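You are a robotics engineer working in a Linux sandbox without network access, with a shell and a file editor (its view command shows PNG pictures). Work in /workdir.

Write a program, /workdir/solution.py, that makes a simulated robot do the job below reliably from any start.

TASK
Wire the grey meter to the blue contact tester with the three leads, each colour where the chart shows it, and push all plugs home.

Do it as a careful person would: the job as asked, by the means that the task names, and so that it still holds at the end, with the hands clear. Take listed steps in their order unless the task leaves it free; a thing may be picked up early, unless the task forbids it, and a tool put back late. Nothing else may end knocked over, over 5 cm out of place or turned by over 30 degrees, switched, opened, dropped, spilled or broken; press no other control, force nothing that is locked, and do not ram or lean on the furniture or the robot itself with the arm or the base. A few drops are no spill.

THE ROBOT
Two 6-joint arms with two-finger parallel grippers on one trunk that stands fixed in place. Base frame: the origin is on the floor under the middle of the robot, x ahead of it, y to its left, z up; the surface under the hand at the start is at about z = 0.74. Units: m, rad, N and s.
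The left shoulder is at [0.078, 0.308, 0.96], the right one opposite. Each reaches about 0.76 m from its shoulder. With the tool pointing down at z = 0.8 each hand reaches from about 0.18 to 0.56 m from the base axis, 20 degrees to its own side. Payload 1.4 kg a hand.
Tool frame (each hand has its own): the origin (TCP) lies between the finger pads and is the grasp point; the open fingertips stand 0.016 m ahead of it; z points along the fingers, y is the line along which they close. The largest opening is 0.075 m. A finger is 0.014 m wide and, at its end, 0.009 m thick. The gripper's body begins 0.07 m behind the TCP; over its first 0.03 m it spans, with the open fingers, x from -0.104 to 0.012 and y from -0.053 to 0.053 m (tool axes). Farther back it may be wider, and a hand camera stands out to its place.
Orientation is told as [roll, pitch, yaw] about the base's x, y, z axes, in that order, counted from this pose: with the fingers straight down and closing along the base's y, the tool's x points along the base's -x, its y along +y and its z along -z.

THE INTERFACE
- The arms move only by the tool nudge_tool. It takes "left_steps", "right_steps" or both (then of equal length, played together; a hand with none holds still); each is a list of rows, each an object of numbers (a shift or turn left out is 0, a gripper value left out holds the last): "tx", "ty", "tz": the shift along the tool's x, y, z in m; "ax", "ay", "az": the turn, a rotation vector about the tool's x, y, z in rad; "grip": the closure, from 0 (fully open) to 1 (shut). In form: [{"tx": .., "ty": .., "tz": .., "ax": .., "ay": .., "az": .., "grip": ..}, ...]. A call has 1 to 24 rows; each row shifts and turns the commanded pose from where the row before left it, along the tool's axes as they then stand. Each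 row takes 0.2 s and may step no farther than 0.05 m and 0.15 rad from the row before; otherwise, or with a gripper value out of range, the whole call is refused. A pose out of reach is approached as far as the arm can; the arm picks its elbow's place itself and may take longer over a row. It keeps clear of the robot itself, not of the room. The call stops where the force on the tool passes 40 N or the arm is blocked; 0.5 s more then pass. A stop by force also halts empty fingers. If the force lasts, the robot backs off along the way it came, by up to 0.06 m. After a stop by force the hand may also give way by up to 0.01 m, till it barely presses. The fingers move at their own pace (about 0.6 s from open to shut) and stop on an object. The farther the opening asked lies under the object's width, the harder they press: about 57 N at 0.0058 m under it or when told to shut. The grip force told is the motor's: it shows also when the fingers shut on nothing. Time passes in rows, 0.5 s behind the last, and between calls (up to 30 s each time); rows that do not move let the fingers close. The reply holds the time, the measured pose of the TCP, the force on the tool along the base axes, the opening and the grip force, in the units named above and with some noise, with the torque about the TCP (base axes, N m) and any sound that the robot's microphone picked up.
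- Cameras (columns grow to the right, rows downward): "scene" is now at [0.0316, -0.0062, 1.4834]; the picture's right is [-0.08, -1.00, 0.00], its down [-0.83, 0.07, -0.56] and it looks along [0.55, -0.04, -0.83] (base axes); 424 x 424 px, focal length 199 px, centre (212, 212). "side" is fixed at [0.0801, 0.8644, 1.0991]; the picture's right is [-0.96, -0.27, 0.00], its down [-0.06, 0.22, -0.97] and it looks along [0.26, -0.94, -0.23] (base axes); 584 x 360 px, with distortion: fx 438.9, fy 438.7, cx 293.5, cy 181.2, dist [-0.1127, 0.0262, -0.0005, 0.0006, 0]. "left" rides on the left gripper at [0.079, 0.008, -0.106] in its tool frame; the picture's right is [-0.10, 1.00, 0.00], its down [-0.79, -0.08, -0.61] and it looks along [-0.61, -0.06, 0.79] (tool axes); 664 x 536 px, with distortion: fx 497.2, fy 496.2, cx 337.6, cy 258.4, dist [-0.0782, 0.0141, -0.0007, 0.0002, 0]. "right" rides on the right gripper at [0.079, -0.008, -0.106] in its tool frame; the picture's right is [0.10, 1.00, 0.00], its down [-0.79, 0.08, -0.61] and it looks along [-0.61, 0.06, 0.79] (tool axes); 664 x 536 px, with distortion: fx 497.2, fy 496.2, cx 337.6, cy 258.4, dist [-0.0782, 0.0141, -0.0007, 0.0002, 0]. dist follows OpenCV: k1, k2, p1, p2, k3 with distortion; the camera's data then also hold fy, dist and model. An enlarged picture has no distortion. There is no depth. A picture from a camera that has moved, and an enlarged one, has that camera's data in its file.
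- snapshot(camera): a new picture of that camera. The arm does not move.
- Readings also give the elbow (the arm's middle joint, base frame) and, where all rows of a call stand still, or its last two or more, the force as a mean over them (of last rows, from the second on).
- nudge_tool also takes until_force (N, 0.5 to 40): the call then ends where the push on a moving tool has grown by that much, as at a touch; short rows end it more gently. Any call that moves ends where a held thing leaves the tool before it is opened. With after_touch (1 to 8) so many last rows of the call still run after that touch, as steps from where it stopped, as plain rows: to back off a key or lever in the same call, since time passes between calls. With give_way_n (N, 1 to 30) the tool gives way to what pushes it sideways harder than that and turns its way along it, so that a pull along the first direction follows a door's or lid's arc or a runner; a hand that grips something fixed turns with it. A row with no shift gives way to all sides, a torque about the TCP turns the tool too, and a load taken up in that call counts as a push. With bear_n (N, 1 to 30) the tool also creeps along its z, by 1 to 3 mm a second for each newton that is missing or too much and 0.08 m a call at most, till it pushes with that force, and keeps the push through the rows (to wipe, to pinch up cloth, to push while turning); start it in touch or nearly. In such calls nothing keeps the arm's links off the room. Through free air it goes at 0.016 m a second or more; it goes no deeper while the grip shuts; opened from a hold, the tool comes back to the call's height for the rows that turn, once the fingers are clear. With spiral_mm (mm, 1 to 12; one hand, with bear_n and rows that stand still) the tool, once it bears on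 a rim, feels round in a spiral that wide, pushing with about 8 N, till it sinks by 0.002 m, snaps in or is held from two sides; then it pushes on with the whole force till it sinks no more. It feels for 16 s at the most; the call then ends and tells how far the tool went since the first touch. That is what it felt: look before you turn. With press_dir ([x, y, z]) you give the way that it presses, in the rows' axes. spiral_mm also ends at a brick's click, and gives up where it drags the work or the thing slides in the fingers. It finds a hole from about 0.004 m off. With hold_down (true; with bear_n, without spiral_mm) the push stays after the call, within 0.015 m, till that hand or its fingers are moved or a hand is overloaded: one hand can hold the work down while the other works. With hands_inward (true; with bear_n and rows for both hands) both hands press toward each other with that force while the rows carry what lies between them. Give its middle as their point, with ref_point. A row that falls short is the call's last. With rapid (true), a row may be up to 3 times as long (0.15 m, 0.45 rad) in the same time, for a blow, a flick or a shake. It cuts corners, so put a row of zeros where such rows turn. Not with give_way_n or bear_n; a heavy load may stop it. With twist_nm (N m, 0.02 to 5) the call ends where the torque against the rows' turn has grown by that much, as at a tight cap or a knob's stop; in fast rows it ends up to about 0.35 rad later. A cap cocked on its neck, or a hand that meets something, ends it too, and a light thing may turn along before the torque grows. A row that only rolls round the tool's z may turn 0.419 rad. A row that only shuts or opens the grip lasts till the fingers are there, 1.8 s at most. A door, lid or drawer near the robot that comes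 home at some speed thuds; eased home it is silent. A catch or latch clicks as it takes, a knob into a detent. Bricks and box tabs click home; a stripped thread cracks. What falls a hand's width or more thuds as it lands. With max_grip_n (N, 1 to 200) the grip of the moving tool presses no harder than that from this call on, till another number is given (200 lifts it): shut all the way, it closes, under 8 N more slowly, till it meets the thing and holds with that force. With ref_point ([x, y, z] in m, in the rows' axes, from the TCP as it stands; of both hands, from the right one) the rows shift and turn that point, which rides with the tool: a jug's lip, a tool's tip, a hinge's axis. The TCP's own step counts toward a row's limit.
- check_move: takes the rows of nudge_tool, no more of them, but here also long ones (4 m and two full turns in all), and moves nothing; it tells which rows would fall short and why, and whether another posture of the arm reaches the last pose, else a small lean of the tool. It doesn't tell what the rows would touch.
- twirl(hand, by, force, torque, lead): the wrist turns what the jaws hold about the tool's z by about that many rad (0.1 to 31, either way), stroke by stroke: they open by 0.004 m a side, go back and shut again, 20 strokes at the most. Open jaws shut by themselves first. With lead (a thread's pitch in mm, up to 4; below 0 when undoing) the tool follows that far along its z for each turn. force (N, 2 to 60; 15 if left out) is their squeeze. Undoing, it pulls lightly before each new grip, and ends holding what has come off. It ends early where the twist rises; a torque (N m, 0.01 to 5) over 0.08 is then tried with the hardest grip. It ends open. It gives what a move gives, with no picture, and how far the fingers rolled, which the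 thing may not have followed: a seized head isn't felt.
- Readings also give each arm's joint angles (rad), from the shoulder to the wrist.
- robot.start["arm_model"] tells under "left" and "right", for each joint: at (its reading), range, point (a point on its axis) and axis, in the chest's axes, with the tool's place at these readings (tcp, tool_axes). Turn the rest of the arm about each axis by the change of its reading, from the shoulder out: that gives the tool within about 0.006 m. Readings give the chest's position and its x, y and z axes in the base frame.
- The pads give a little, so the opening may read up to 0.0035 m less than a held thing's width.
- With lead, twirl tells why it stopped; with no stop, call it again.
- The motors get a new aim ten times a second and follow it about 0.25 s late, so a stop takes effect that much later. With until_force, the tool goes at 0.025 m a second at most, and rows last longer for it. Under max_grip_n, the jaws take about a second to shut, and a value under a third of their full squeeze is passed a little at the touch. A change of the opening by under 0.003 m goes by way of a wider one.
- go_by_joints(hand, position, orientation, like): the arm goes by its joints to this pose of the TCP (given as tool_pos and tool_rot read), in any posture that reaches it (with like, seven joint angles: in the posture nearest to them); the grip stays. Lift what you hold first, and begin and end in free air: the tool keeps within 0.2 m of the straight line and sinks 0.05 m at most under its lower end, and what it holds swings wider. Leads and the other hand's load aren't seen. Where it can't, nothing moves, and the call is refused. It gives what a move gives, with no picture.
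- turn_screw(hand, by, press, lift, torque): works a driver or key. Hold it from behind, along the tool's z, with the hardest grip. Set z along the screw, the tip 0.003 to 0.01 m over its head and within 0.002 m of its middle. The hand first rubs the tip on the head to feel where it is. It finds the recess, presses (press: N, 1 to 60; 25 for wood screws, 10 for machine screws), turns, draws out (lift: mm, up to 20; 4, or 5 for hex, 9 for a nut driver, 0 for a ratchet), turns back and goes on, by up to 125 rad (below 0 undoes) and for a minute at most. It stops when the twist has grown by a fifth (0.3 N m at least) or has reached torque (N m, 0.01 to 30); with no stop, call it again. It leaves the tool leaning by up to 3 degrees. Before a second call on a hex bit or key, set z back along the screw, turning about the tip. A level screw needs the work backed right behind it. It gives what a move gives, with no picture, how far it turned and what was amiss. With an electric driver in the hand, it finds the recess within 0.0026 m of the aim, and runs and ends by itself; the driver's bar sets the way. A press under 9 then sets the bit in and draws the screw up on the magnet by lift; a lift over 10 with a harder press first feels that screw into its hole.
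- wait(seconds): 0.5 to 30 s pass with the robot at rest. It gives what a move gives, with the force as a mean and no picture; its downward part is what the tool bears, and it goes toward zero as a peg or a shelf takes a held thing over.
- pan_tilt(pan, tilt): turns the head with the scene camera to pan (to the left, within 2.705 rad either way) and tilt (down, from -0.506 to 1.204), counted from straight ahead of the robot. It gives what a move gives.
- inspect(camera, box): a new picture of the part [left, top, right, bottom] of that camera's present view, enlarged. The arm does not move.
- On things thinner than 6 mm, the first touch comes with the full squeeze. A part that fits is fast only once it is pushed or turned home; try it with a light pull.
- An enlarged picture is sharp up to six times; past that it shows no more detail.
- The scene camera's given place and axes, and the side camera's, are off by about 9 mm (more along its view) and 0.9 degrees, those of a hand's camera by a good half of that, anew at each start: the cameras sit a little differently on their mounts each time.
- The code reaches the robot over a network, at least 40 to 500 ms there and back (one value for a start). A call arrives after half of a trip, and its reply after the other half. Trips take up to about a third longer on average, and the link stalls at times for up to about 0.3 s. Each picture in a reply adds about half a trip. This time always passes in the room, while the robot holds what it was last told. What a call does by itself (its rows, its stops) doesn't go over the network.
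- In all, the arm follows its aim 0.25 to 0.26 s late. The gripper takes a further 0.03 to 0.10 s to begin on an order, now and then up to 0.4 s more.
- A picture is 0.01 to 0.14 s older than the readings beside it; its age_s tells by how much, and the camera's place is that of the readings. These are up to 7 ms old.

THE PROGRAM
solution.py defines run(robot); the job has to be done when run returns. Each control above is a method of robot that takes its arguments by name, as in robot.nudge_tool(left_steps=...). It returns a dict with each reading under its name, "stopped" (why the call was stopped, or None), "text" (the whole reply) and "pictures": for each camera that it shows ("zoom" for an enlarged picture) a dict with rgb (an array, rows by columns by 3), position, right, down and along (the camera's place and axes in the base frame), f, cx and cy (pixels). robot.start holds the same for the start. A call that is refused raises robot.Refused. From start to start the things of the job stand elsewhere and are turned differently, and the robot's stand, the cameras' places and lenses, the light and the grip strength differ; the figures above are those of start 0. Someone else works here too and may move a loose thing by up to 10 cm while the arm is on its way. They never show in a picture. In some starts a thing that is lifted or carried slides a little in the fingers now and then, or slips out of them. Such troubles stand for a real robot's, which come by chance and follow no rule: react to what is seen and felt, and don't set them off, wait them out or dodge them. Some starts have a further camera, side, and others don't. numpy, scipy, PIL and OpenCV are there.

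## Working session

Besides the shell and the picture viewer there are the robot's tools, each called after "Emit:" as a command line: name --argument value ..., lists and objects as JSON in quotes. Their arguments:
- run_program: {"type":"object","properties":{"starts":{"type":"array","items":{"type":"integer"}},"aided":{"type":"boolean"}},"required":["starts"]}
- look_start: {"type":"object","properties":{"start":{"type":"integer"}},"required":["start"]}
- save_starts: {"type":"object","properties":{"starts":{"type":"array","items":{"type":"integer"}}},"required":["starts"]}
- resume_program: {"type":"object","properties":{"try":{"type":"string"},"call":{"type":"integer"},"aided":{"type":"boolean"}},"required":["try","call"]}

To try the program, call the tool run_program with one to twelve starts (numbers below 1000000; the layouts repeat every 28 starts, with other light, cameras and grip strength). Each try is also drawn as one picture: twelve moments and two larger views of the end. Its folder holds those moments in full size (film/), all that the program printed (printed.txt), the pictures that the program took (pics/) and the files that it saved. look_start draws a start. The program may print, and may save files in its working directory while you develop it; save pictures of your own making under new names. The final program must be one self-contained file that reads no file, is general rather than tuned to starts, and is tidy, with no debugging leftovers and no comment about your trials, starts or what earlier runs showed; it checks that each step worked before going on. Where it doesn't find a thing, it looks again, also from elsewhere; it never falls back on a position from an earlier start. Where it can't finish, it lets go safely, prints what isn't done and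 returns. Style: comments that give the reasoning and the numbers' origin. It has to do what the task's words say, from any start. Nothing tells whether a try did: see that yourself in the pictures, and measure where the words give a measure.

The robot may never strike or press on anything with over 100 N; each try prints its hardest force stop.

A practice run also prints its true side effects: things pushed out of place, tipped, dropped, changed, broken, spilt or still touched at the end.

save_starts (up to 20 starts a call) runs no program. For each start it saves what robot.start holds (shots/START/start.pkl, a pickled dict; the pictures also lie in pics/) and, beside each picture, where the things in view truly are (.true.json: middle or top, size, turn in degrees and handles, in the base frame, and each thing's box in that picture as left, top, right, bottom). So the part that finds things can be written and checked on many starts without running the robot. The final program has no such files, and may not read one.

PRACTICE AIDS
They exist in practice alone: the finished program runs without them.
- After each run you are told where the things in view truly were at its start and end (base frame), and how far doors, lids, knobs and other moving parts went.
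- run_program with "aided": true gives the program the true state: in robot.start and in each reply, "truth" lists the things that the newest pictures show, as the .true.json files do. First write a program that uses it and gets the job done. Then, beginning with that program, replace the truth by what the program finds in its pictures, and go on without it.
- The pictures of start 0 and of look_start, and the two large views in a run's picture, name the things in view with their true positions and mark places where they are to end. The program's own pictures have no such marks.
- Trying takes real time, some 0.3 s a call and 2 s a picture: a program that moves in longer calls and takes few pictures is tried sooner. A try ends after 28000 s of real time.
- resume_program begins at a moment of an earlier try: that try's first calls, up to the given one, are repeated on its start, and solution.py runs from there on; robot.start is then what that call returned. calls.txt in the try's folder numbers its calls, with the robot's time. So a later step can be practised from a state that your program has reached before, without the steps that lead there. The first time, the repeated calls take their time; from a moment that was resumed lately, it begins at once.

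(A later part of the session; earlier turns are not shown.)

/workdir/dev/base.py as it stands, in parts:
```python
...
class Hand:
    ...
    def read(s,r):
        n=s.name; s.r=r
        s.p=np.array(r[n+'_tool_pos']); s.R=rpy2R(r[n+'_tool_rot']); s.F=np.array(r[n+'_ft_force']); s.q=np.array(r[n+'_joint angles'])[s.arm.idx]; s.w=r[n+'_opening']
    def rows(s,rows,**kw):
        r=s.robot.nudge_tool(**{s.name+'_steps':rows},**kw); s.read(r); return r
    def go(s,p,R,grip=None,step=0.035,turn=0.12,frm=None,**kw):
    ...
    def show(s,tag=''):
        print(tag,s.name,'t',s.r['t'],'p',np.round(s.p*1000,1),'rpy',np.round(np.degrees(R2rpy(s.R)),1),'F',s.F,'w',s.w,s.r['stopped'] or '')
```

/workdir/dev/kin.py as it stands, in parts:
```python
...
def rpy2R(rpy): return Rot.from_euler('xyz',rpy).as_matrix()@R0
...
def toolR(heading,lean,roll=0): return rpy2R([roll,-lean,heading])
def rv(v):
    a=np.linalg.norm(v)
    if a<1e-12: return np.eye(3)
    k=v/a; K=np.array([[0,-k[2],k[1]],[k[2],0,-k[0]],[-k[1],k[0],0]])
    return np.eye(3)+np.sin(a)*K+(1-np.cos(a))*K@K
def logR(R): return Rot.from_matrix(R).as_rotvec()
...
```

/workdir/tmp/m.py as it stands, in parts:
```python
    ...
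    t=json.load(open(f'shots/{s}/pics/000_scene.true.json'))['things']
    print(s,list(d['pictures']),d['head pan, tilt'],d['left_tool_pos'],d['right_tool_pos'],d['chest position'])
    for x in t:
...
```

View /workdir/tmp/a.png

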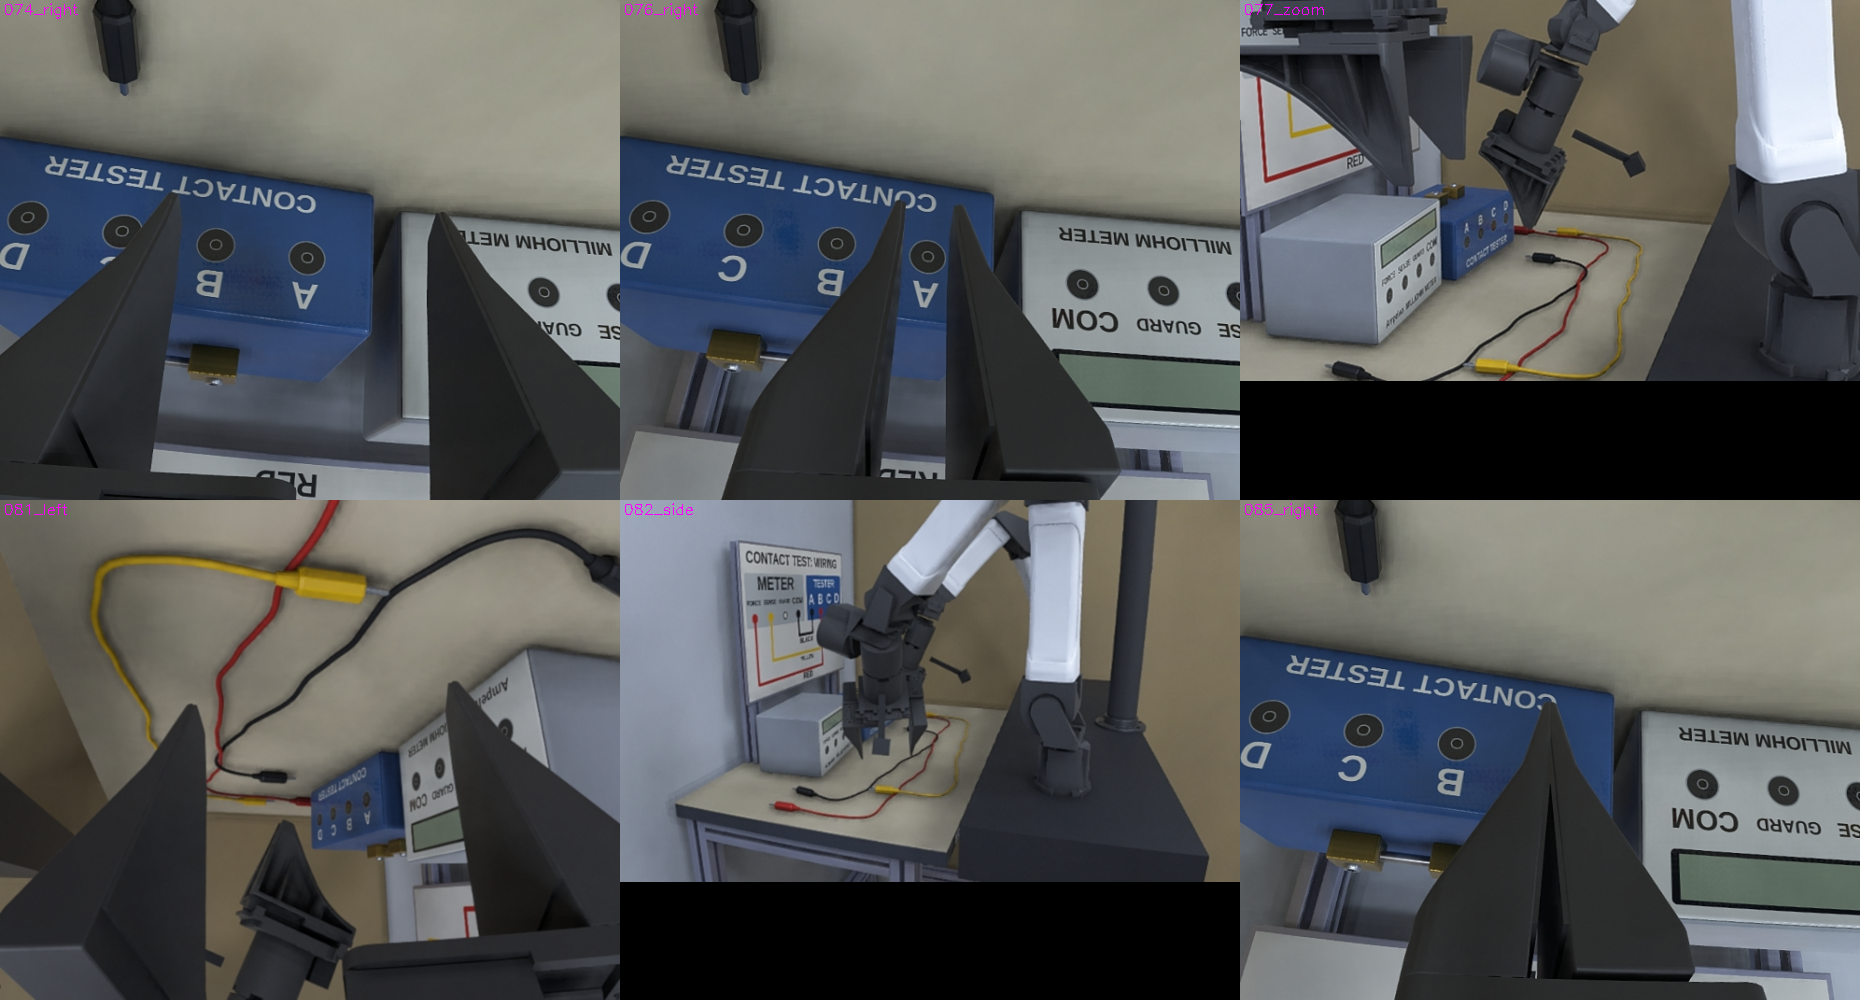

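```bash
cd /workdir; cat > dev/logger.py <<'E'
class Logged:
    """development only: keeps every reply"""
    def __init__(s,robot):
        s._r=robot; s.start=robot.start; s.Refused=robot.Refused; s.log=[]; s.tag=''; s._keep('start',{},robot.start)
    def _keep(s,name,kw,r):
        import cv2
        q={k:v for k,v in r.items() if k!='pictures'}
        q['pictures']={c:{**p,'rgb':cv2.imencode('.png',p['rgb'])[1]} for c,p in r.get('pictures',{}).items()}
        s.log.append((name,kw,q,s.tag))
    def __getattr__(s,name):
        def f(**kw):
            r=getattr(s._r,name)(**kw); s._keep(name,kw,r); return r
        return f
    def dump(s):
        import pickle
        pickle.dump(s.log,open('log.pkl','wb'))
E
cat > dev/load.py <<'E'
import pickle,cv2,glob,numpy as np
np.set_printoptions(suppress=True,linewidth=200,precision=4)
def load(run):
    f=glob.glob(f'/workdir/runs/{run}*/**/log.pkl',recursive=True)[0]
    log=pickle.load(open(f,'rb'))
    for n,kw,r,tag in log:
        for p in r['pictures'].values(): p['rgb']=cv2.imdecode(p['rgb'],1)
    return log
def mont(ims,cols,w,out='/workdir/tmp/a.png',labels=None):
    o=[]
    for k,i in enumerate(ims):
        if i.ndim==2: i=np.dstack([i]*3)
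        i=np.clip(i,0,255).astype(np.uint8); s=w/i.shape[1]
        i=cv2.resize(i,(w,int(round(i.shape[0]*s))),interpolation=cv2.INTER_AREA if s<1 else cv2.INTER_CUBIC)
        cv2.putText(i,str(labels[k] if labels else k),(3,14),0,0.5,(255,0,255),1); o.append(i)
    h=max(i.shape[0] for i in o)
    o=[np.pad(i,((0,h-i.shape[0]),(0,0),(0,0))) for i in o]
    while len(o)%cols: o.append(np.zeros_like(o[0]))
    cv2.imwrite(out,np.vstack([np.hstack(o[i:i+cols]) for i in range(0,len(o),cols)])[:,:,::-1])
E
cat > dev/e2.py <<'E'
def run(robot):
    np.set_printoptions(suppress=True,linewidth=200)
    robot=Logged(robot)
    try: main(robot)
    finally: robot.dump()
def main(robot):
    L=Hand(robot,'left'); R=Hand(robot,'right')
    T={t['name']:t for t in robot.snapshot(camera='scene')['truth']}
    for H,name in [(R,'blue contact tester'),(L,'grey meter')]:
        b=T[name]; h=np.radians(b['yaw']+90); f=np.array([np.cos(h),np.sin(h),0]); l=np.array([-f[1],f[0],0])
        c=np.array(b['centre'])-0.065*f; c[2]=0.785
        home=H.p.copy(),H.R.copy()
        H.go(c-0.12*f+[0,0,0.15],toolR(h,0.4))
        robot.tag='box '+name
        for back,side,up,lean,dh,roll in [(0.12,0,0.06,25,0,0),(0.08,0,0.03,30,0,0),(0.06,0,0.02,40,0,0),(0.06,0.04,0.02,30,0,0),(0.06,-0.04,0.02,30,0,0),(0.06,0.0,0.02,20,0,0),(0.10,0.05,0.04,25,-25,0),(0.10,-0.05,0.04,25,25,0),(0.08,0,0.04,25,0,15),(0.08,0,0.04,25,0,-15),(0.15,0,0.15,0,0,0),(0.08,0,0.03,30,0,0)]:
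            H.go(c-back*f+side*l+[0,0,up],toolR(h+np.radians(dh),np.radians(lean),np.radians(roll))); H.rows([{}]); H.show()
            robot.snapshot(camera=H.name)
        if H is R:
            robot.tag='fing'
            H.go(np.array([0.36,-0.1,0.85]),toolR(0,0))
            for g in [0,0.4,0.82,1]:
                H.rows([{'grip':g}]); H.rows([{}]); robot.snapshot(camera='right')
            robot.inspect(camera='right',box=[270,170,400,275])
            L.go(np.array([0.36,0.15,0.85]),toolR(-np.pi/2,np.radians(50))); L.show()
            robot.snapshot(camera='left')
            L.go(np.array([0.29,0.4,1.0]),toolR(0,0))
            H.rows([{'grip':0}])
            robot.tag='plug'
            for p in [[0.411,-0.2,0.747],[0.417,-0.341,0.747]]:
                H.go(np.array(p)+[-0.02,0,0.08],toolR(0,0.4))
                H.go(np.array(p)+[-0.02,0,0.04],toolR(0,0.4)); robot.snapshot(camera='right')
                robot.inspect(camera='right',box=[200,60,460,270])
                H.go(np.array(p)+[-0.02,0,0.08],toolR(0,0.4))
        H.go(H.p+[0,0,0.1],H.R)
        H.go(*home)
E
cat dev/kin.py dev/base.py dev/logger.py dev/e2.py > solution.py
```

```text
(no output)
```

Emit:
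run_program --starts '[0]' --aided true

```text
start 0: the program ran to its end; ended at 89 s after 107 calls; force stops 0; side effects: none; picture: runs/005_start0/film.png
truly, at the start (base frame, m): black test lead middle [0.375, 0.013, 0.743]; black plug middle [0.485, 0.2, 0.747], turned -101.0 degrees; black plug middle [0.411, -0.2, 0.747], turned -99.0 degrees; yellow test lead middle [0.283, -0.105, 0.743]; yellow plug middle [0.355, 0.152, 0.747], turned -86.0 degrees; yellow plug middle [0.417, -0.341, 0.747], turned -83.0 degrees; red test lead middle [0.356, -0.04, 0.743]; red plug middle [0.488, 0.261, 0.747], turned -88.0 degrees; red plug middle [0.493, -0.329, 0.747], turned -90.0 degrees; blue contact tester middle [0.552, -0.187, 0.789], turned -93.0 degrees; grey meter middle [0.562, 0.036, 0.798], turned -85.0 degrees
truly, at the end (base frame, m): black test lead middle [0.375, 0.013, 0.743]; black plug middle [0.485, 0.2, 0.747], turned -101.0 degrees; black plug middle [0.411, -0.2, 0.747], turned -99.0 degrees; yellow test lead middle [0.283, -0.105, 0.743]; yellow plug middle [0.355, 0.152, 0.747], turned -86.0 degrees; yellow plug middle [0.417, -0.341, 0.747], turned -83.0 degrees; red test lead middle [0.356, -0.04, 0.743]; red plug middle [0.488, 0.261, 0.747], turned -88.0 degrees; red plug middle [0.493, -0.329, 0.747], turned -90.0 degrees; blue contact tester middle [0.552, -0.187, 0.789], turned -93.0 degrees; grey meter middle [0.562, 0.036, 0.798], turned -85.0 degrees
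 right t 3.5 p [ 366.3 -178.5  845.2] rpy [ -0.1 -24.8  -3.1] F [0.3 0.5 0.2] w 0.075 
 right t 5.4 p [ 405.9 -179.   814.4] rpy [  0.1 -29.9  -3.3] F [-1.5 -0.7  0.2] w 0.075 
 right t 7.2 p [ 428.9 -180.5  805.8] rpy [ -0.1 -40.1  -2.8] F [ 1.2  0.8 -0.5] w 0.075 
 right t 9.0 p [ 429.2 -141.2  806.7] rpy [ -0.5 -30.4  -2.9] F [-1.5  0.2  0.5] w 0.075 
 right t 11.2 p [ 426.7 -220.3  803.6] rpy [  0.3 -29.7  -3.1] F [ 1.  -0.1 -0.7] w 0.075 
 right t 13.0 p [ 426.  -180.   805.1] rpy [ -0.1 -20.3  -2.8] F [-2.2 -1.  -0.4] w 0.075 
 right t 15.3 p [ 390.5 -129.1  823.2] rpy [  0.1 -24.7 -28.2] F [ 0.7  1.1 -0.3] w 0.075 
 right t 18.4 p [ 384.2 -226.2  824.8] rpy [ -0.2 -25.1  22. ] F [-1.6  0.4  0.2] w 0.075 
 right t 20.8 p [ 406.4 -179.2  825.7] rpy [ 14.9 -25.   -2.8] F [ 0.8  0.6 -0.2] w 0.075 
 right t 23.2 p [ 407.9 -180.3  825.2] rpy [-14.9 -24.8  -2.9] F [ 0.1 -0.3  0.2] w 0.075 
 right t 25.6 p [ 334.  -178.1  932.7] rpy [ 0.   0.  -3.3] F [ 0.7 -0.1 -0.2] w 0.075 
 right t 28.0 p [ 411.3 -177.5  816.6] rpy [  0.4 -30.2  -3. ] F [0.5 0.8 1.4] w 0.075 
 left t 40.4 p [358.6 151.  848.9] rpy [ -0.3 -50.  -89.7] F [-0.2  0.   0.7] w 0.0751 
 left t 60.2 p [377.1  21.4 842.8] rpy [ -0.2 -25.2   5.3] F [-0.5  0.4  1. ] w 0.0751 
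 left t 62.1 p [416.6  24.2 816.9] rpy [  0.3 -30.    4.8] F [-1.1 -0.7  0.9] w 0.0751 
 left t 64.0 p [439.4  24.3 804.3] rpy [ -0.6 -39.8   5.6] F [0.2 1.3 1.5] w 0.0751 
 left t 65.8 p [434.3  64.5 804.5] rpy [  0.7 -30.5   4.5] F [ 1.  -1.6 -1.7] w 0.0751 
 left t 67.8 p [440.1 -17.  802.7] rpy [ -0.2 -29.8   5. ] F [ 0.7 -1.8  0. ] w 0.0751 
 left t 69.6 p [439.6  21.  808. ] rpy [ -1.6 -20.6   5.1] F [ 0.1 -1.   1.5] w 0.0751 
 left t 71.8 p [390.8  77.9 827.6] rpy [  1.4 -23.8 -19.7] F [ 1.8 -0.5 -1.5] w 0.0751 
 left t 75.0 p [402.2 -28.5 825.2] rpy [ -0.3 -24.9  29.7] F [-1.   1.1 -0.7] w 0.0751 
 left t 77.2 p [417.   22.3 824.1] rpy [ 15.  -24.7   4.9] F [ 0.5 -0.8  0.1] w 0.0751 
 left t 79.7 p [418.6  24.6 825.3] rpy [-14.7 -25.    5.3] F [ 1.  -0.6 -2. ] w 0.0751 
 left t 82.1 p [347.5  18.9 936.5] rpy [-0.1 -0.4  4.9] F [-1.1  1.4 -0.2] w 0.0751 
 left t 84.5 p [417.9  20.4 815.2] rpy [ -0.4 -29.5   5.3] F [-0.2  0.9  0.9] w 0.0751
```

```bash
cd /workdir; ls runs/005*; python3 -c "
import sys; sys.path.insert(0,'dev')
from load import *
log=load('005')
P=[(i,p['rgb']) for i,(n,kw,r,t) in enumerate(log) for p in r['pictures'].values() if t in('fing','plug')]
mont([p for i,p in P[3:]],4,480,labels=[i for i,p in P[3:]])
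"
```

```text
calls.txt
film
film.png
log.pkl
pics
printed.txt
solution.py
```

View /workdir/tmp/a.png

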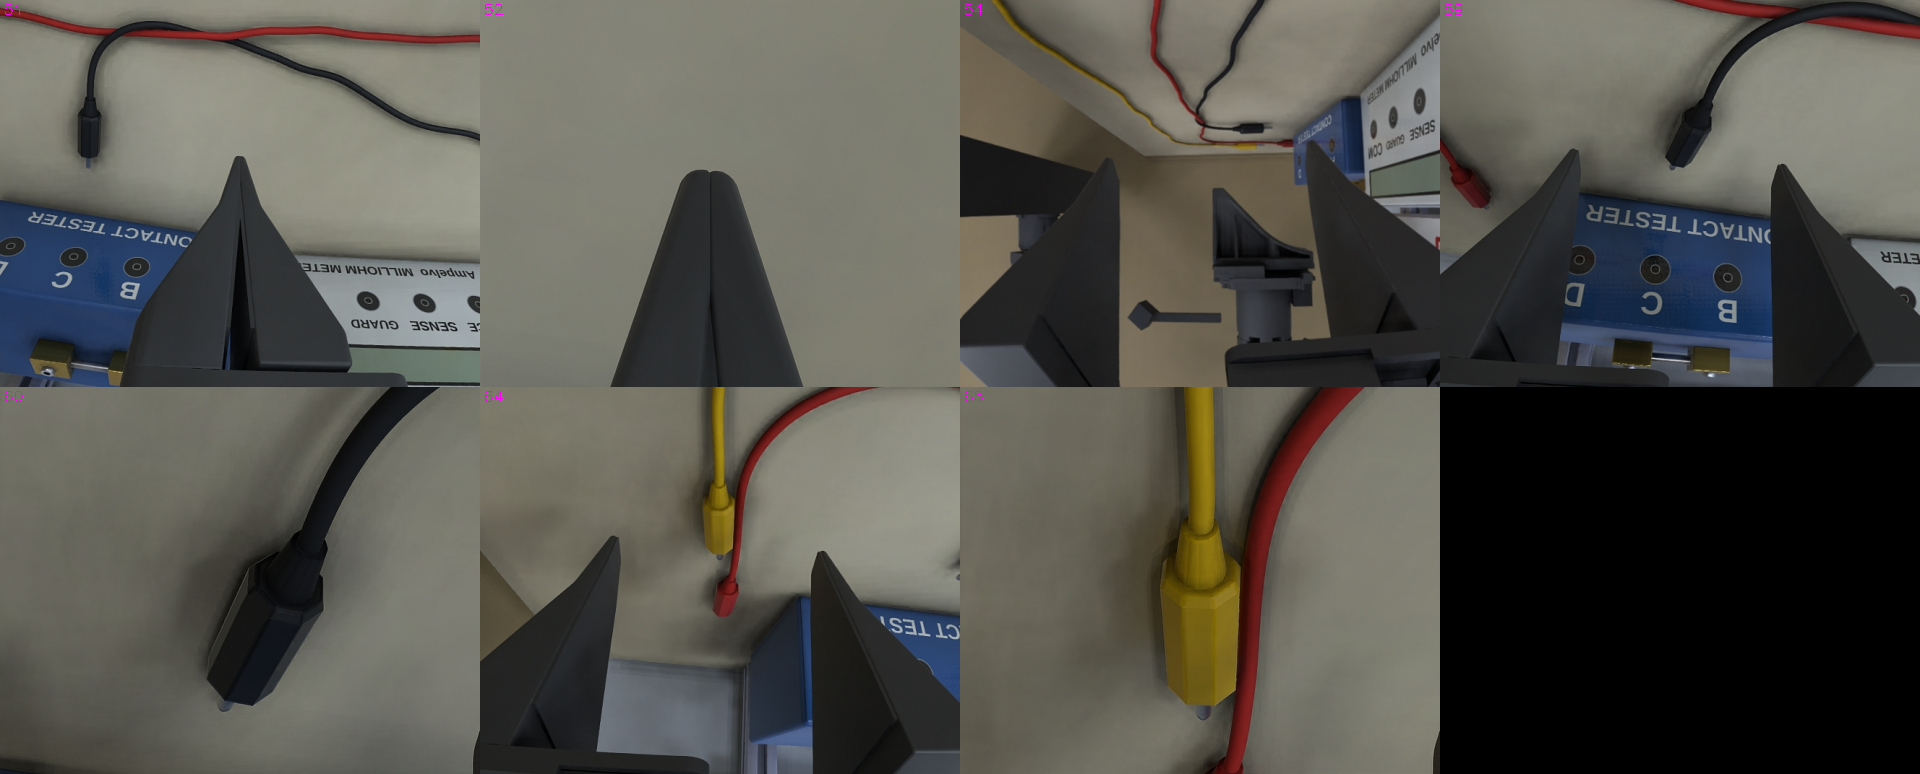

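```bash
cd /workdir; cat > dev/cam.py <<'E'
import cv2
from scipy.optimize import least_squares
class View:
    def __init__(s,p):
        s.rgb=p['rgb']; s.h,s.w=s.rgb.shape[:2]
        s.pos=np.array(p['position'],float); s.R=Rot.from_matrix(np.array([p['right'],p['down'],p['along']]).T).as_matrix()
        s.K=np.array([[p['f'],0,p['cx']],[0,p.get('fy',p['f']),p['cy']],[0,0,1.]]); s.dist=np.array(p.get('dist',[0,0,0,0,0]),float)
    def px(s,X):
        X=np.asarray(X,float); x=X[...,0]/X[...,2]; y=X[...,1]/X[...,2]; r2=x*x+y*y; k1,k2,p1,p2,k3=s.dist
        g=1+k1*r2+k2*r2*r2
        return np.stack([s.K[0,0]*(x*g+2*p1*x*y+p2*(r2+2*x*x))+s.K[0,2],s.K[1,1]*(y*g+p1*(r2+2*y*y)+2*p2*x*y)+s.K[1,2]],-1)-0.5
    def ray(s,uv):
        uv=np.asarray(uv,float); n=cv2.undistortPoints((uv+0.5).reshape(-1,1,2),s.K,s.dist).reshape(uv.shape)
        return np.concatenate([n,np.ones(uv.shape[:-1]+(1,))],-1)
def samp(img,uv):
    uv=np.asarray(uv,np.float32); sh=uv.shape[:-1]
    from scipy.ndimage import map_coordinates as mc
    if img.ndim==2: return mc(img,[uv[...,1],uv[...,0]],order=1,mode='nearest')
    return np.stack([mc(img[...,c],[uv[...,1],uv[...,0]],order=1,mode='nearest') for c in range(img.shape[2])],-1)
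E
cat > tmp/ba.py <<'E'
import sys; sys.path.insert(0,'dev')
from load import *
exec(open('dev/kin.py').read()); exec(open('dev/cam.py').read())
log=load('005')
# rectify faces with the read poses to see the errors
T={t['name']:t for t in log[1][2]['truth']}
ims=[]
for i,(n,kw,r,tag) in enumerate(log):
    if n!='snapshot' or not tag.startswith('box'): continue
    v=View(list(r['pictures'].values())[0]); b=T[tag[4:]]
    h=np.radians(b['yaw']+90); f=np.array([np.cos(h),np.sin(h),0]); l=np.array([-f[1],f[0],0]); c=np.array(b['centre'])-0.065*f; c[2]=0.74
    u,w=np.meshgrid(np.arange(120,-120,-.5),np.arange(130,-20,-.5))
    X=c+u[...,None]*l/1000+w[...,None]*np.array([0,0,.001])
    uv=v.px((X-v.pos)@v.R).astype(np.float32)
    im=cv2.remap(v.rgb,uv[...,0],uv[...,1],1); cv2.rectangle(im,(40,260),(440,int(260-2000*b['size'][2])),(255,0,255)); ims.append(im)
mont(ims,6,320)
E
python3 tmp/ba.py
```

```text
(no output)
```

View /workdir/tmp/a.png

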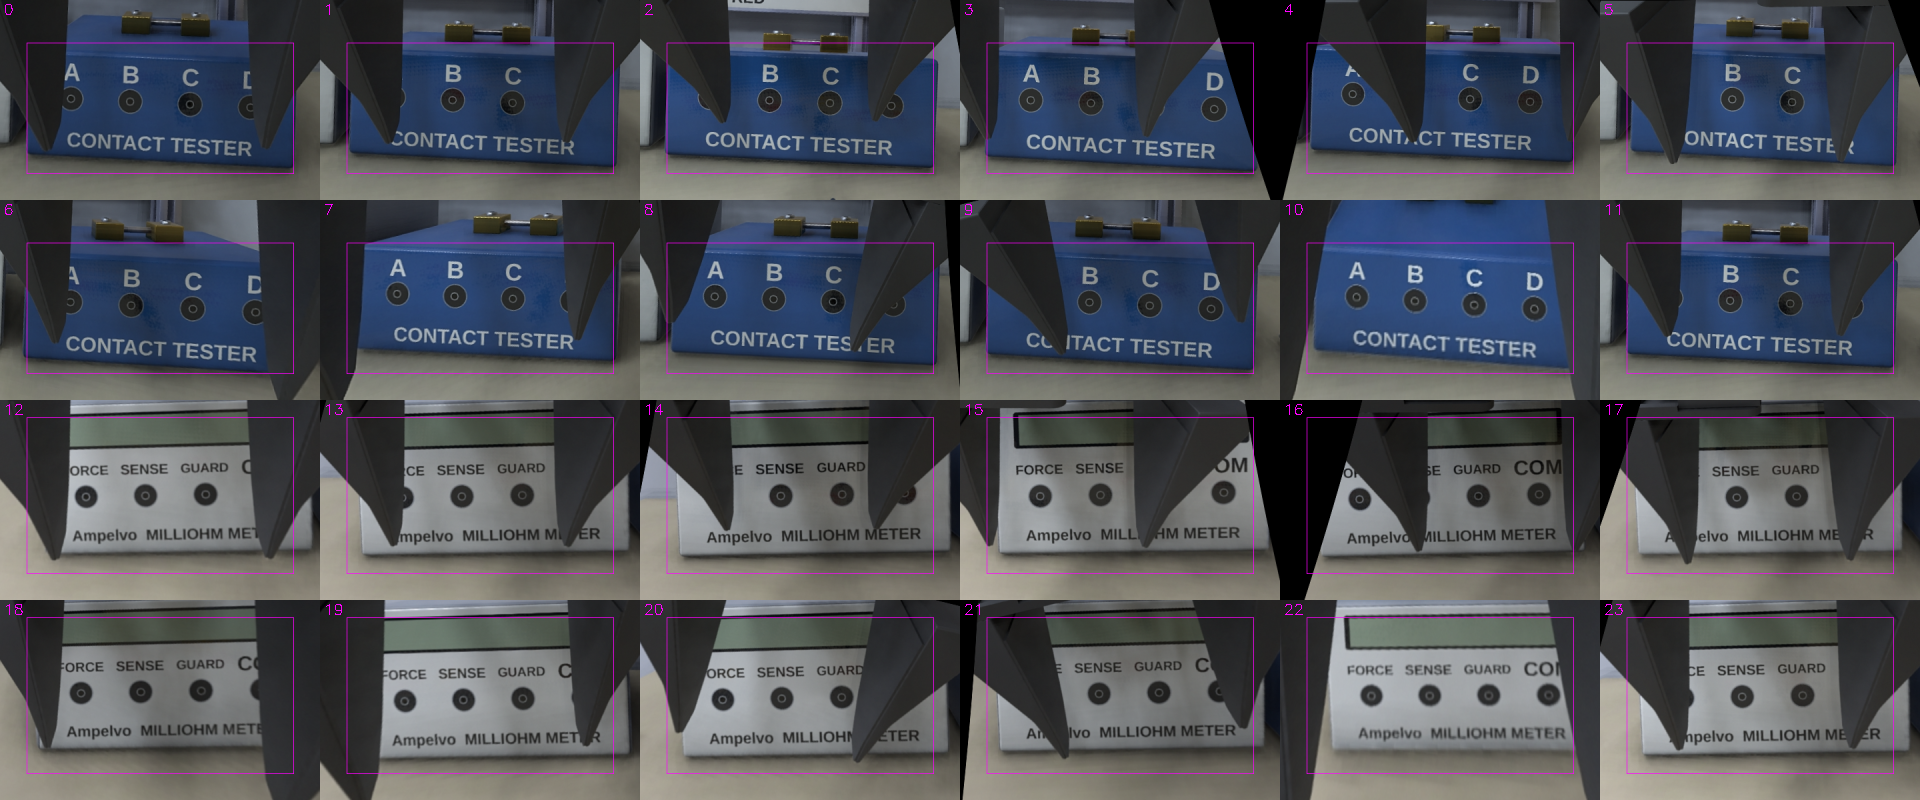

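```bash
cd /workdir; cat > tmp/ba.py <<'E'
import sys; sys.path.insert(0,'dev')
from load import *
exec(open('dev/kin.py').read()); exec(open('dev/cam.py').read())
log=load('005')
T={t['name']:t for t in log[1][2]['truth']}
ims=[];res=[]
S=np.array([[0,y,0] for y in [.0675,.0225,-.0225,-.0675]])
ang=np.linspace(0,2*np.pi,48,endpoint=False); D=np.stack([0*ang,np.cos(ang),np.sin(ang)],1)
def rect(v,R,t,img,ur=120,lo=-60,hi=80,st=.5):
    u,w=np.meshgrid(np.arange(ur,-ur,-st),np.arange(hi,lo,-st))
    X=np.stack([0*u,u,w],-1)/1000
    uv=v.px(X@R.T+t).astype(np.float32)
    return cv2.remap(img,uv[...,0],uv[...,1],1),X
for i,(n,kw,r,tag) in enumerate(log):
    if n!='snapshot' or not tag.startswith('box'): continue
    v=View(list(r['pictures'].values())[0]); b=T[tag[4:]]
    h=np.radians(b['yaw']+90); Rb=rv(np.array([0,0,h])); c=np.array(b['centre'])-0.065*Rb[:,0]; c[2]=0.785
    R=v.R.T@Rb; t=v.R.T@(c-v.pos)
    V=np.log(v.rgb.max(2).astype(np.float32)+10)
    im,X=rect(v,R,t,V,110,-25,35,1)
    yy,xx=np.mgrid[-13:14,-13:14]; rr=np.hypot(xx,yy)
    inner=((rr>3.5)&(rr<7.5)).astype(np.float32); 
    a=cv2.dilate(im,inner.astype(np.uint8)); o=cv2.erode(cv2.medianBlur(im,3),((rr>10.5)&(rr<11.6)).astype(np.uint8))
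    sc=o-cv2.filter2D(im,-1,inner/inner.sum())
    pts=[]
    for k in range(4):
        j=np.unravel_index(sc.argmax(),sc.shape)
        if sc[j]<0.3: break
        pts.append(X[j]); cv2.circle(sc,j[::-1],20,-1,-1)
    ids=[np.argmin(abs(S[:,1]-p[1])) for p in pts]; uv0=v.px(np.array(pts)@R.T+t)
    def pose(x): return R@rv(x[:3]),t+R@x[3:6]
    x=least_squares(lambda x:np.r_[(v.px(S[ids]@pose(x)[0].T+pose(x)[1])-uv0).ravel(),x[:3]/0.05,x[3:]/0.01],np.zeros(6)).x
    x=np.r_[x,0.009]
    for it in range(3):
        Rr,tt=pose(x); ds=np.linspace(-.0025,.0025,51)/(1+it*.5)
        P=S[ids][:,None,None]+D[None,:,None]*(x[6]+ds)[None,None,:,None]
        pr=samp(v.rgb[...,2].astype(np.float32),v.px(P@Rr.T+tt)); from scipy.ndimage import gaussian_filter1d as gf
        g=gf(pr,2.5,axis=-1,order=1); k=g.argmax(-1)
        w=np.clip(g-0.6*g.max(-1,keepdims=True),0,None); e=(w*ds).sum(-1)/(w.sum(-1)+1e-9)
        E=v.ray(v.px((S[ids][:,None]+D[None]*(x[6]+e)[...,None])@Rr.T+tt))
        def f(x):
            Rr,tt=pose(x); o=-Rr.T@tt; d=E@Rr; Q=o+d*(-o[0]/d[...,0])[...,None]
            return np.r_[((np.linalg.norm(Q-S[ids][:,None],axis=-1)-x[6])/0.0001).ravel(),x[:3]/0.2]
        sol=least_squares(f,x,loss='cauchy',x_scale=[.01]*3+[.001]*4); x=sol.x
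    Rr,tt=pose(x)
    Rtrue=Rb@Rr.T; ptrue=c-Rtrue@tt
    hand=list(r['pictures'])[0]; rd=log[i-1][2]; tcp=np.array(rd[hand+'_tool_pos']); tcpt=ptrue+Rtrue@v.R.T@(tcp-v.pos)
    print(i,len(ids),'r %.2f'%(x[6]*1000),'rms %.2f'%np.median(abs(sol.fun)),'rot err',np.degrees(logR(Rtrue@v.R.T)).round(1),'cam',((ptrue-v.pos)*1000).round(1),'tcp',((tcpt-tcp)*1000).round(1),np.array(rd[hand+'_joint angles']).round(1))
    res.append((i,hand,Rtrue,ptrue,v.R,v.pos,rd[hand+'_joint angles']))
    ims.append(rect(v,Rr,tt,v.rgb,st=.25)[0])
pickle.dump(res,open('tmp/poses.pkl','wb'))
out=[]
for A in (ims[:12],ims[12:]):
    A=np.array(A).astype(float); m=np.percentile(A,70,axis=0); m=np.ascontiguousarray(m.astype(np.uint8))
    for u in range(-100,101,50): cv2.line(m,(480-4*u,540),(480-4*u,560),(255,0,255))
    for w in range(-50,81,10): cv2.line(m,(70,320-4*w),(90,320-4*w),(255,0,255)); cv2.putText(m,str(w),(30,324-4*w),0,.45,(255,0,255))
    out.append(m)
mont(out,2,960)
E
python3 tmp/ba.py
```

```text
5 2 r 8.65 rms 0.52 rot err [-1.8  1.6  2. ] cam [ 2.6 -4.8 -1.2] tcp [ 0.7 -2.7 -4.5] [0.4 0.2 0.  2.2 0.4 1.8 0.4]
8 2 r 8.64 rms 0.34 rot err [-1.7  0.6  2.5] cam [ 0.5 -5.  -7. ] tcp [-0.2 -1.3 -8.4] [0.4 0.3 0.  2.2 0.1 1.8 0.4]
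11 2 r 8.69 rms 0.37 rot err [-2.1  1.7  1.9] cam [ 2.6 -5.2 -3.7] tcp [ 1.5 -2.  -7.6] [ 0.4  0.3  0.   2.3 -0.2  1.9  0.3]
14 3 r 8.65 rms 0.34 rot err [-2.1  0.3  1.9] cam [ 1.1 -3.1 -8.3] tcp [ 0.9 -1.1 -8.9] [0.5 0.4 0.  2.1 0.2 1.8 0.5]
17 3 r 8.66 rms 0.37 rot err [-1.8  0.8  1.8] cam [ 0.6 -3.9 -7.7] tcp [-0.2 -1.8 -9.4] [0.2 0.4 0.  2.2 0.1 1.7 0.3]
20 2 r 8.66 rms 0.24 rot err [-1.6  0.6  2.3] cam [-0.1 -3.4 -7.5] tcp [-0.9 -0.9 -8.8] [0.3 0.5 0.  2.  0.4 1.7 0.4]
23 2 r 8.59 rms 0.51 rot err [-2.3  0.4  1.9] cam [-0.3 -3.2 -9. ] tcp [ 0.9 -2.1 -7.7] [0.5 0.4 0.  2.  0.5 1.9 1. ]
26 3 r 8.58 rms 0.60 rot err [-1.4  0.7  1.9] cam [ 1.6 -3.2 -6. ] tcp [-0.9 -1.3 -8.6] [ 0.2  0.2  0.   2.3  0.2  1.5 -0.2]
29 3 r 8.62 rms 0.45 rot err [-1.9 -0.4  1.5] cam [ -0.8  -0.3 -10.1] tcp [ -1.2   1.  -10.3] [0.2 0.3 0.  2.2 0.2 1.4 0.3]
32 3 r 8.66 rms 0.38 rot err [-1.8  1.   2.4] cam [ 0.2 -5.6 -4.9] tcp [ 0.2 -2.8 -6. ] [0.5 0.4 0.  2.  0.5 2.  0.5]
35 4 r 8.51 rms 0.81 rot err [-1.2  0.5  2.5] cam [-0.8 -1.6 -3.3] tcp [-1.8 -0.4 -4.1] [0.4 0.3 0.  1.7 1.2 1.6 0.4]
38 2 r 8.64 rms 0.33 rot err [-1.7  0.3  2.5] cam [ 0.7 -6.5 -7.8] tcp [ 0.3 -2.8 -8.6] [0.4 0.3 0.  2.2 0.1 1.8 0.4]
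72 3 r 8.46 rms 0.33 rot err [2.  2.1 2.1] cam [ 3.2 -1.1 -5.6] tcp [ 0.6  5.4 -9.6] [0.8 0.5 0.  1.7 0.6 1.9 0.8]
75 2 r 8.42 rms 0.27 rot err [2.  2.4 2.5] cam [ 3.3 -2.7 -5.3] tcp [  0.7   4.5 -10.2] [0.7 0.6 0.  1.7 0.4 1.9 0.7]
78 3 r 8.58 rms 0.84 rot err [-12.1   1.9   3.5] cam [ -1.3   5.1 -12.2] tcp [ -2.6   5.8 -17.3] [0.7 0.6 0.  1.8 0.2 2.1 0.7]
81 3 r 8.38 rms 0.43 rot err [1.5 2.4 1.8] cam [ 2.3  0.2 -6.4] tcp [ -0.1   5.4 -11.3] [0.6 0.6 0.  1.8 0.3 1.9 0.6]
84 3 r 8.38 rms 0.35 rot err [2.  2.3 1.7] cam [ 3.5 -1.4 -7.4] tcp [  1.2   4.2 -12. ] [0.8 0.8 0.  1.4 0.5 2.  0.8]
87 4 r 7.72 rms 3.59 rot err [-20.9  -8.4 -47.8] cam [106.1  93.8 -80.9] tcp [ 66.6 -10.3 -45.3] [0.7 0.8 0.  1.5 0.6 1.8 0.7]
90 3 r 8.45 rms 0.29 rot err [1.8 2.4 1.8] cam [-1.8 -1.2 -3.5] tcp [-3.4  4.4 -9.4] [0.6 0.4 0.  1.9 0.4 1.7 0.3]
93 3 r 8.43 rms 0.33 rot err [1.9 1.9 1.8] cam [ 6.   0.6 -8.1] tcp [ 2.3  6.  -9.7] [0.8 0.8 0.  1.3 0.9 2.  1.3]
96 3 r 8.41 rms 0.36 rot err [1.9 1.7 1.7] cam [ 3.  -0.3 -7.3] tcp [ 0.1  5.1 -9.6] [0.8 0.8 0.  1.3 1.  2.1 0.9]
99 2 r 8.43 rms 0.38 rot err [2.2 2.8 2.5] cam [ 0.7 -5.1 -4.2] tcp [ -1.4   2.2 -10.6] [0.6 0.5 0.  1.8 0.3 1.6 0.6]
102 4 r 8.45 rms 0.51 rot err [2.4 2.1 2.1] cam [ 4.1 -4.6 -0.9] tcp [ 0.   2.6 -3.7] [0.7 0.6 0.  1.1 1.3 1.6 0.8]
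105 3 r 8.71 rms 1.26 rot err [-12.2   3.    1.3] cam [-1.  20.8 -7.1] tcp [ -3.9  11.4 -12.9] [0.7 0.6 0.  1.7 0.4 1.9 0.8]
```

View /workdir/tmp/a.png

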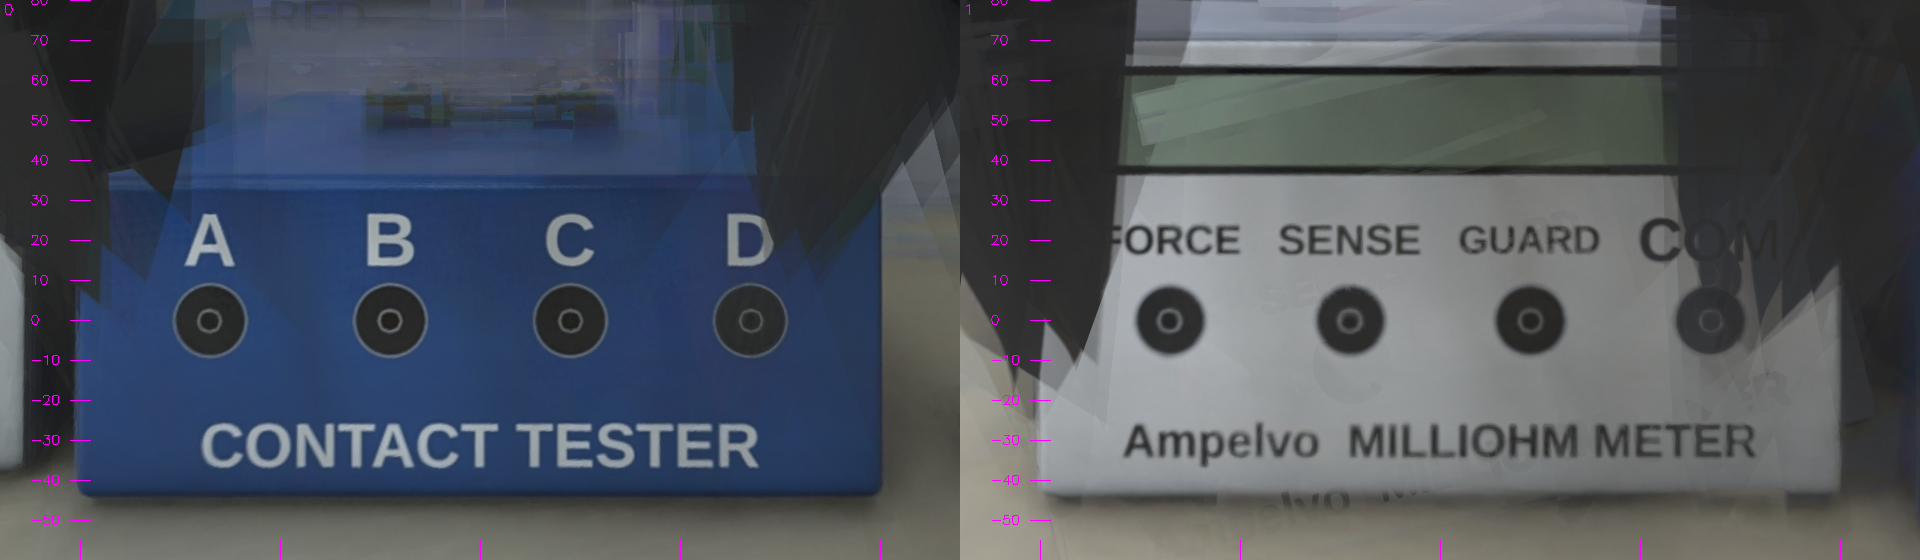

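```bash
cd /workdir; cat > tmp/fp.py <<'E'
import sys; sys.path.insert(0,'dev')
from load import *
exec(open('dev/kin.py').read()); exec(open('dev/cam.py').read())
log=load('005')
v=View(log[54][2]['pictures']['left']); r=log[53][2]
v.R=rv(np.radians([2,2.2,2]))@v.R; v.pos=v.pos+[.002,0,-.004]
p=np.array(r['right_tool_pos'])+[0,-.002,-.007]; R=rv(np.radians([-1.8,.7,2.1]))@rpy2R(r['right_tool_rot'])
x,z=np.meshgrid(np.arange(110,-130,-.3),np.arange(-140,30,.3))
X=np.stack([x,0*x+5,z],-1)/1000@R.T+p
uv=v.px((X-v.pos)@v.R).astype(np.float32); im=cv2.remap(v.rgb,uv[...,0],uv[...,1],2); im=np.clip(im*1.8,0,255).astype(np.uint8)
for a in range(-120,101,20): cv2.line(im,(int((110-a)/.3),0),(int((110-a)/.3),999),(255,0,255)); cv2.putText(im,str(a),(int((110-a)/.3),30),0,.4,(255,255,0))
for a in range(-140,30,20): cv2.line(im,(0,int((a+140)/.3)),(999,int((a+140)/.3)),(255,0,255)); cv2.putText(im,str(a),(0,int((a+140)/.3)),0,.4,(255,255,0))
# plug seen from the right hand at the start, rectified on its mid-height
l3=View({**__import__('json').load(open('runs/003_start0/pics/005_zoom.json')),'rgb':cv2.imread('runs/003_start0/pics/005_zoom.png')[...,::-1].copy()})
l3.R=rv(np.radians([-1.2,.5,2.5]))@l3.R; l3.pos=l3.pos+[0,-.002,-.003]
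x,y=np.meshgrid(np.arange(370,530,.2),np.arange(-390,-280,.2))
uv=l3.px((np.stack([x,y,0*x+746.5],-1)/1000-l3.pos)@l3.R).astype(np.float32); im2=cv2.remap(l3.rgb,uv[...,0],uv[...,1],2); im2=np.clip(im2*1.6,0,255).astype(np.uint8)
for a in range(370,530,10): cv2.line(im2,((a-370)*5,0),((a-370)*5,200),(255,0,255)); cv2.putText(im2,str(a),((a-370)*5,30),0,.4,(255,255,0))
mont([im,im2],2,800)
for i in (42,45,48,51): print(i,log[i][0],log[i-1][2]['right_opening'])
E
python3 tmp/fp.py
```

```text
42 snapshot 0.075
45 snapshot 0.0451
48 snapshot 0.014
51 snapshot 0.0
```

View /workdir/tmp/a.png

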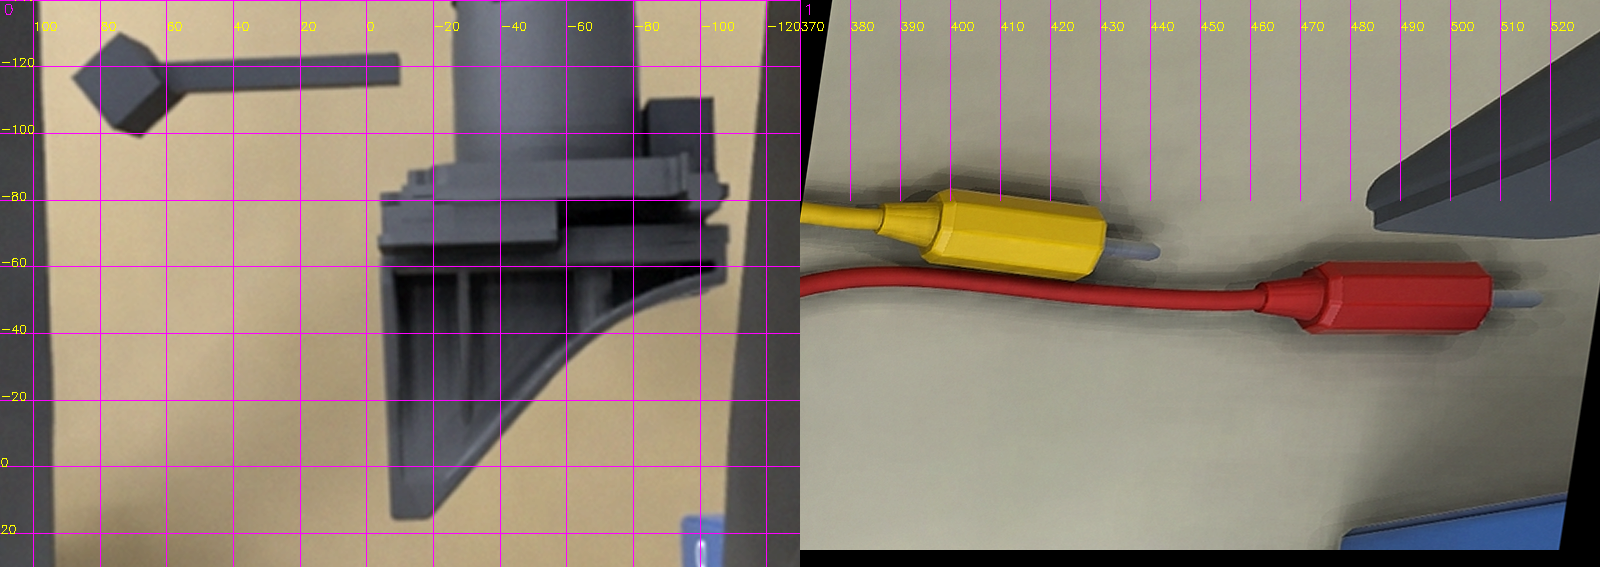

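```bash
cd /workdir; cat > tmp/fp2.py <<'E'
import sys; sys.path.insert(0,'dev')
from load import *
log=load('005')
a=log[65][2]['pictures']['zoom']['rgb'][150:480,230:440]; b=log[60][2]['pictures']['zoom']['rgb'][150:480,270:480]
c=cv2.imread('runs/003_start0/pics/005_zoom.png')[...,::-1]
d=cv2.imread('runs/003_start0/pics/004_zoom.png')[...,::-1]
g=lambda i,k:255*(i/255.)**k
mont([g(a,.8),g(b,.55),g(c[50:50+236,200:350],.8),g(c[320:520,270:397],.7)],4,450)
E
python3 tmp/fp2.py
```

```text
(no output)
```

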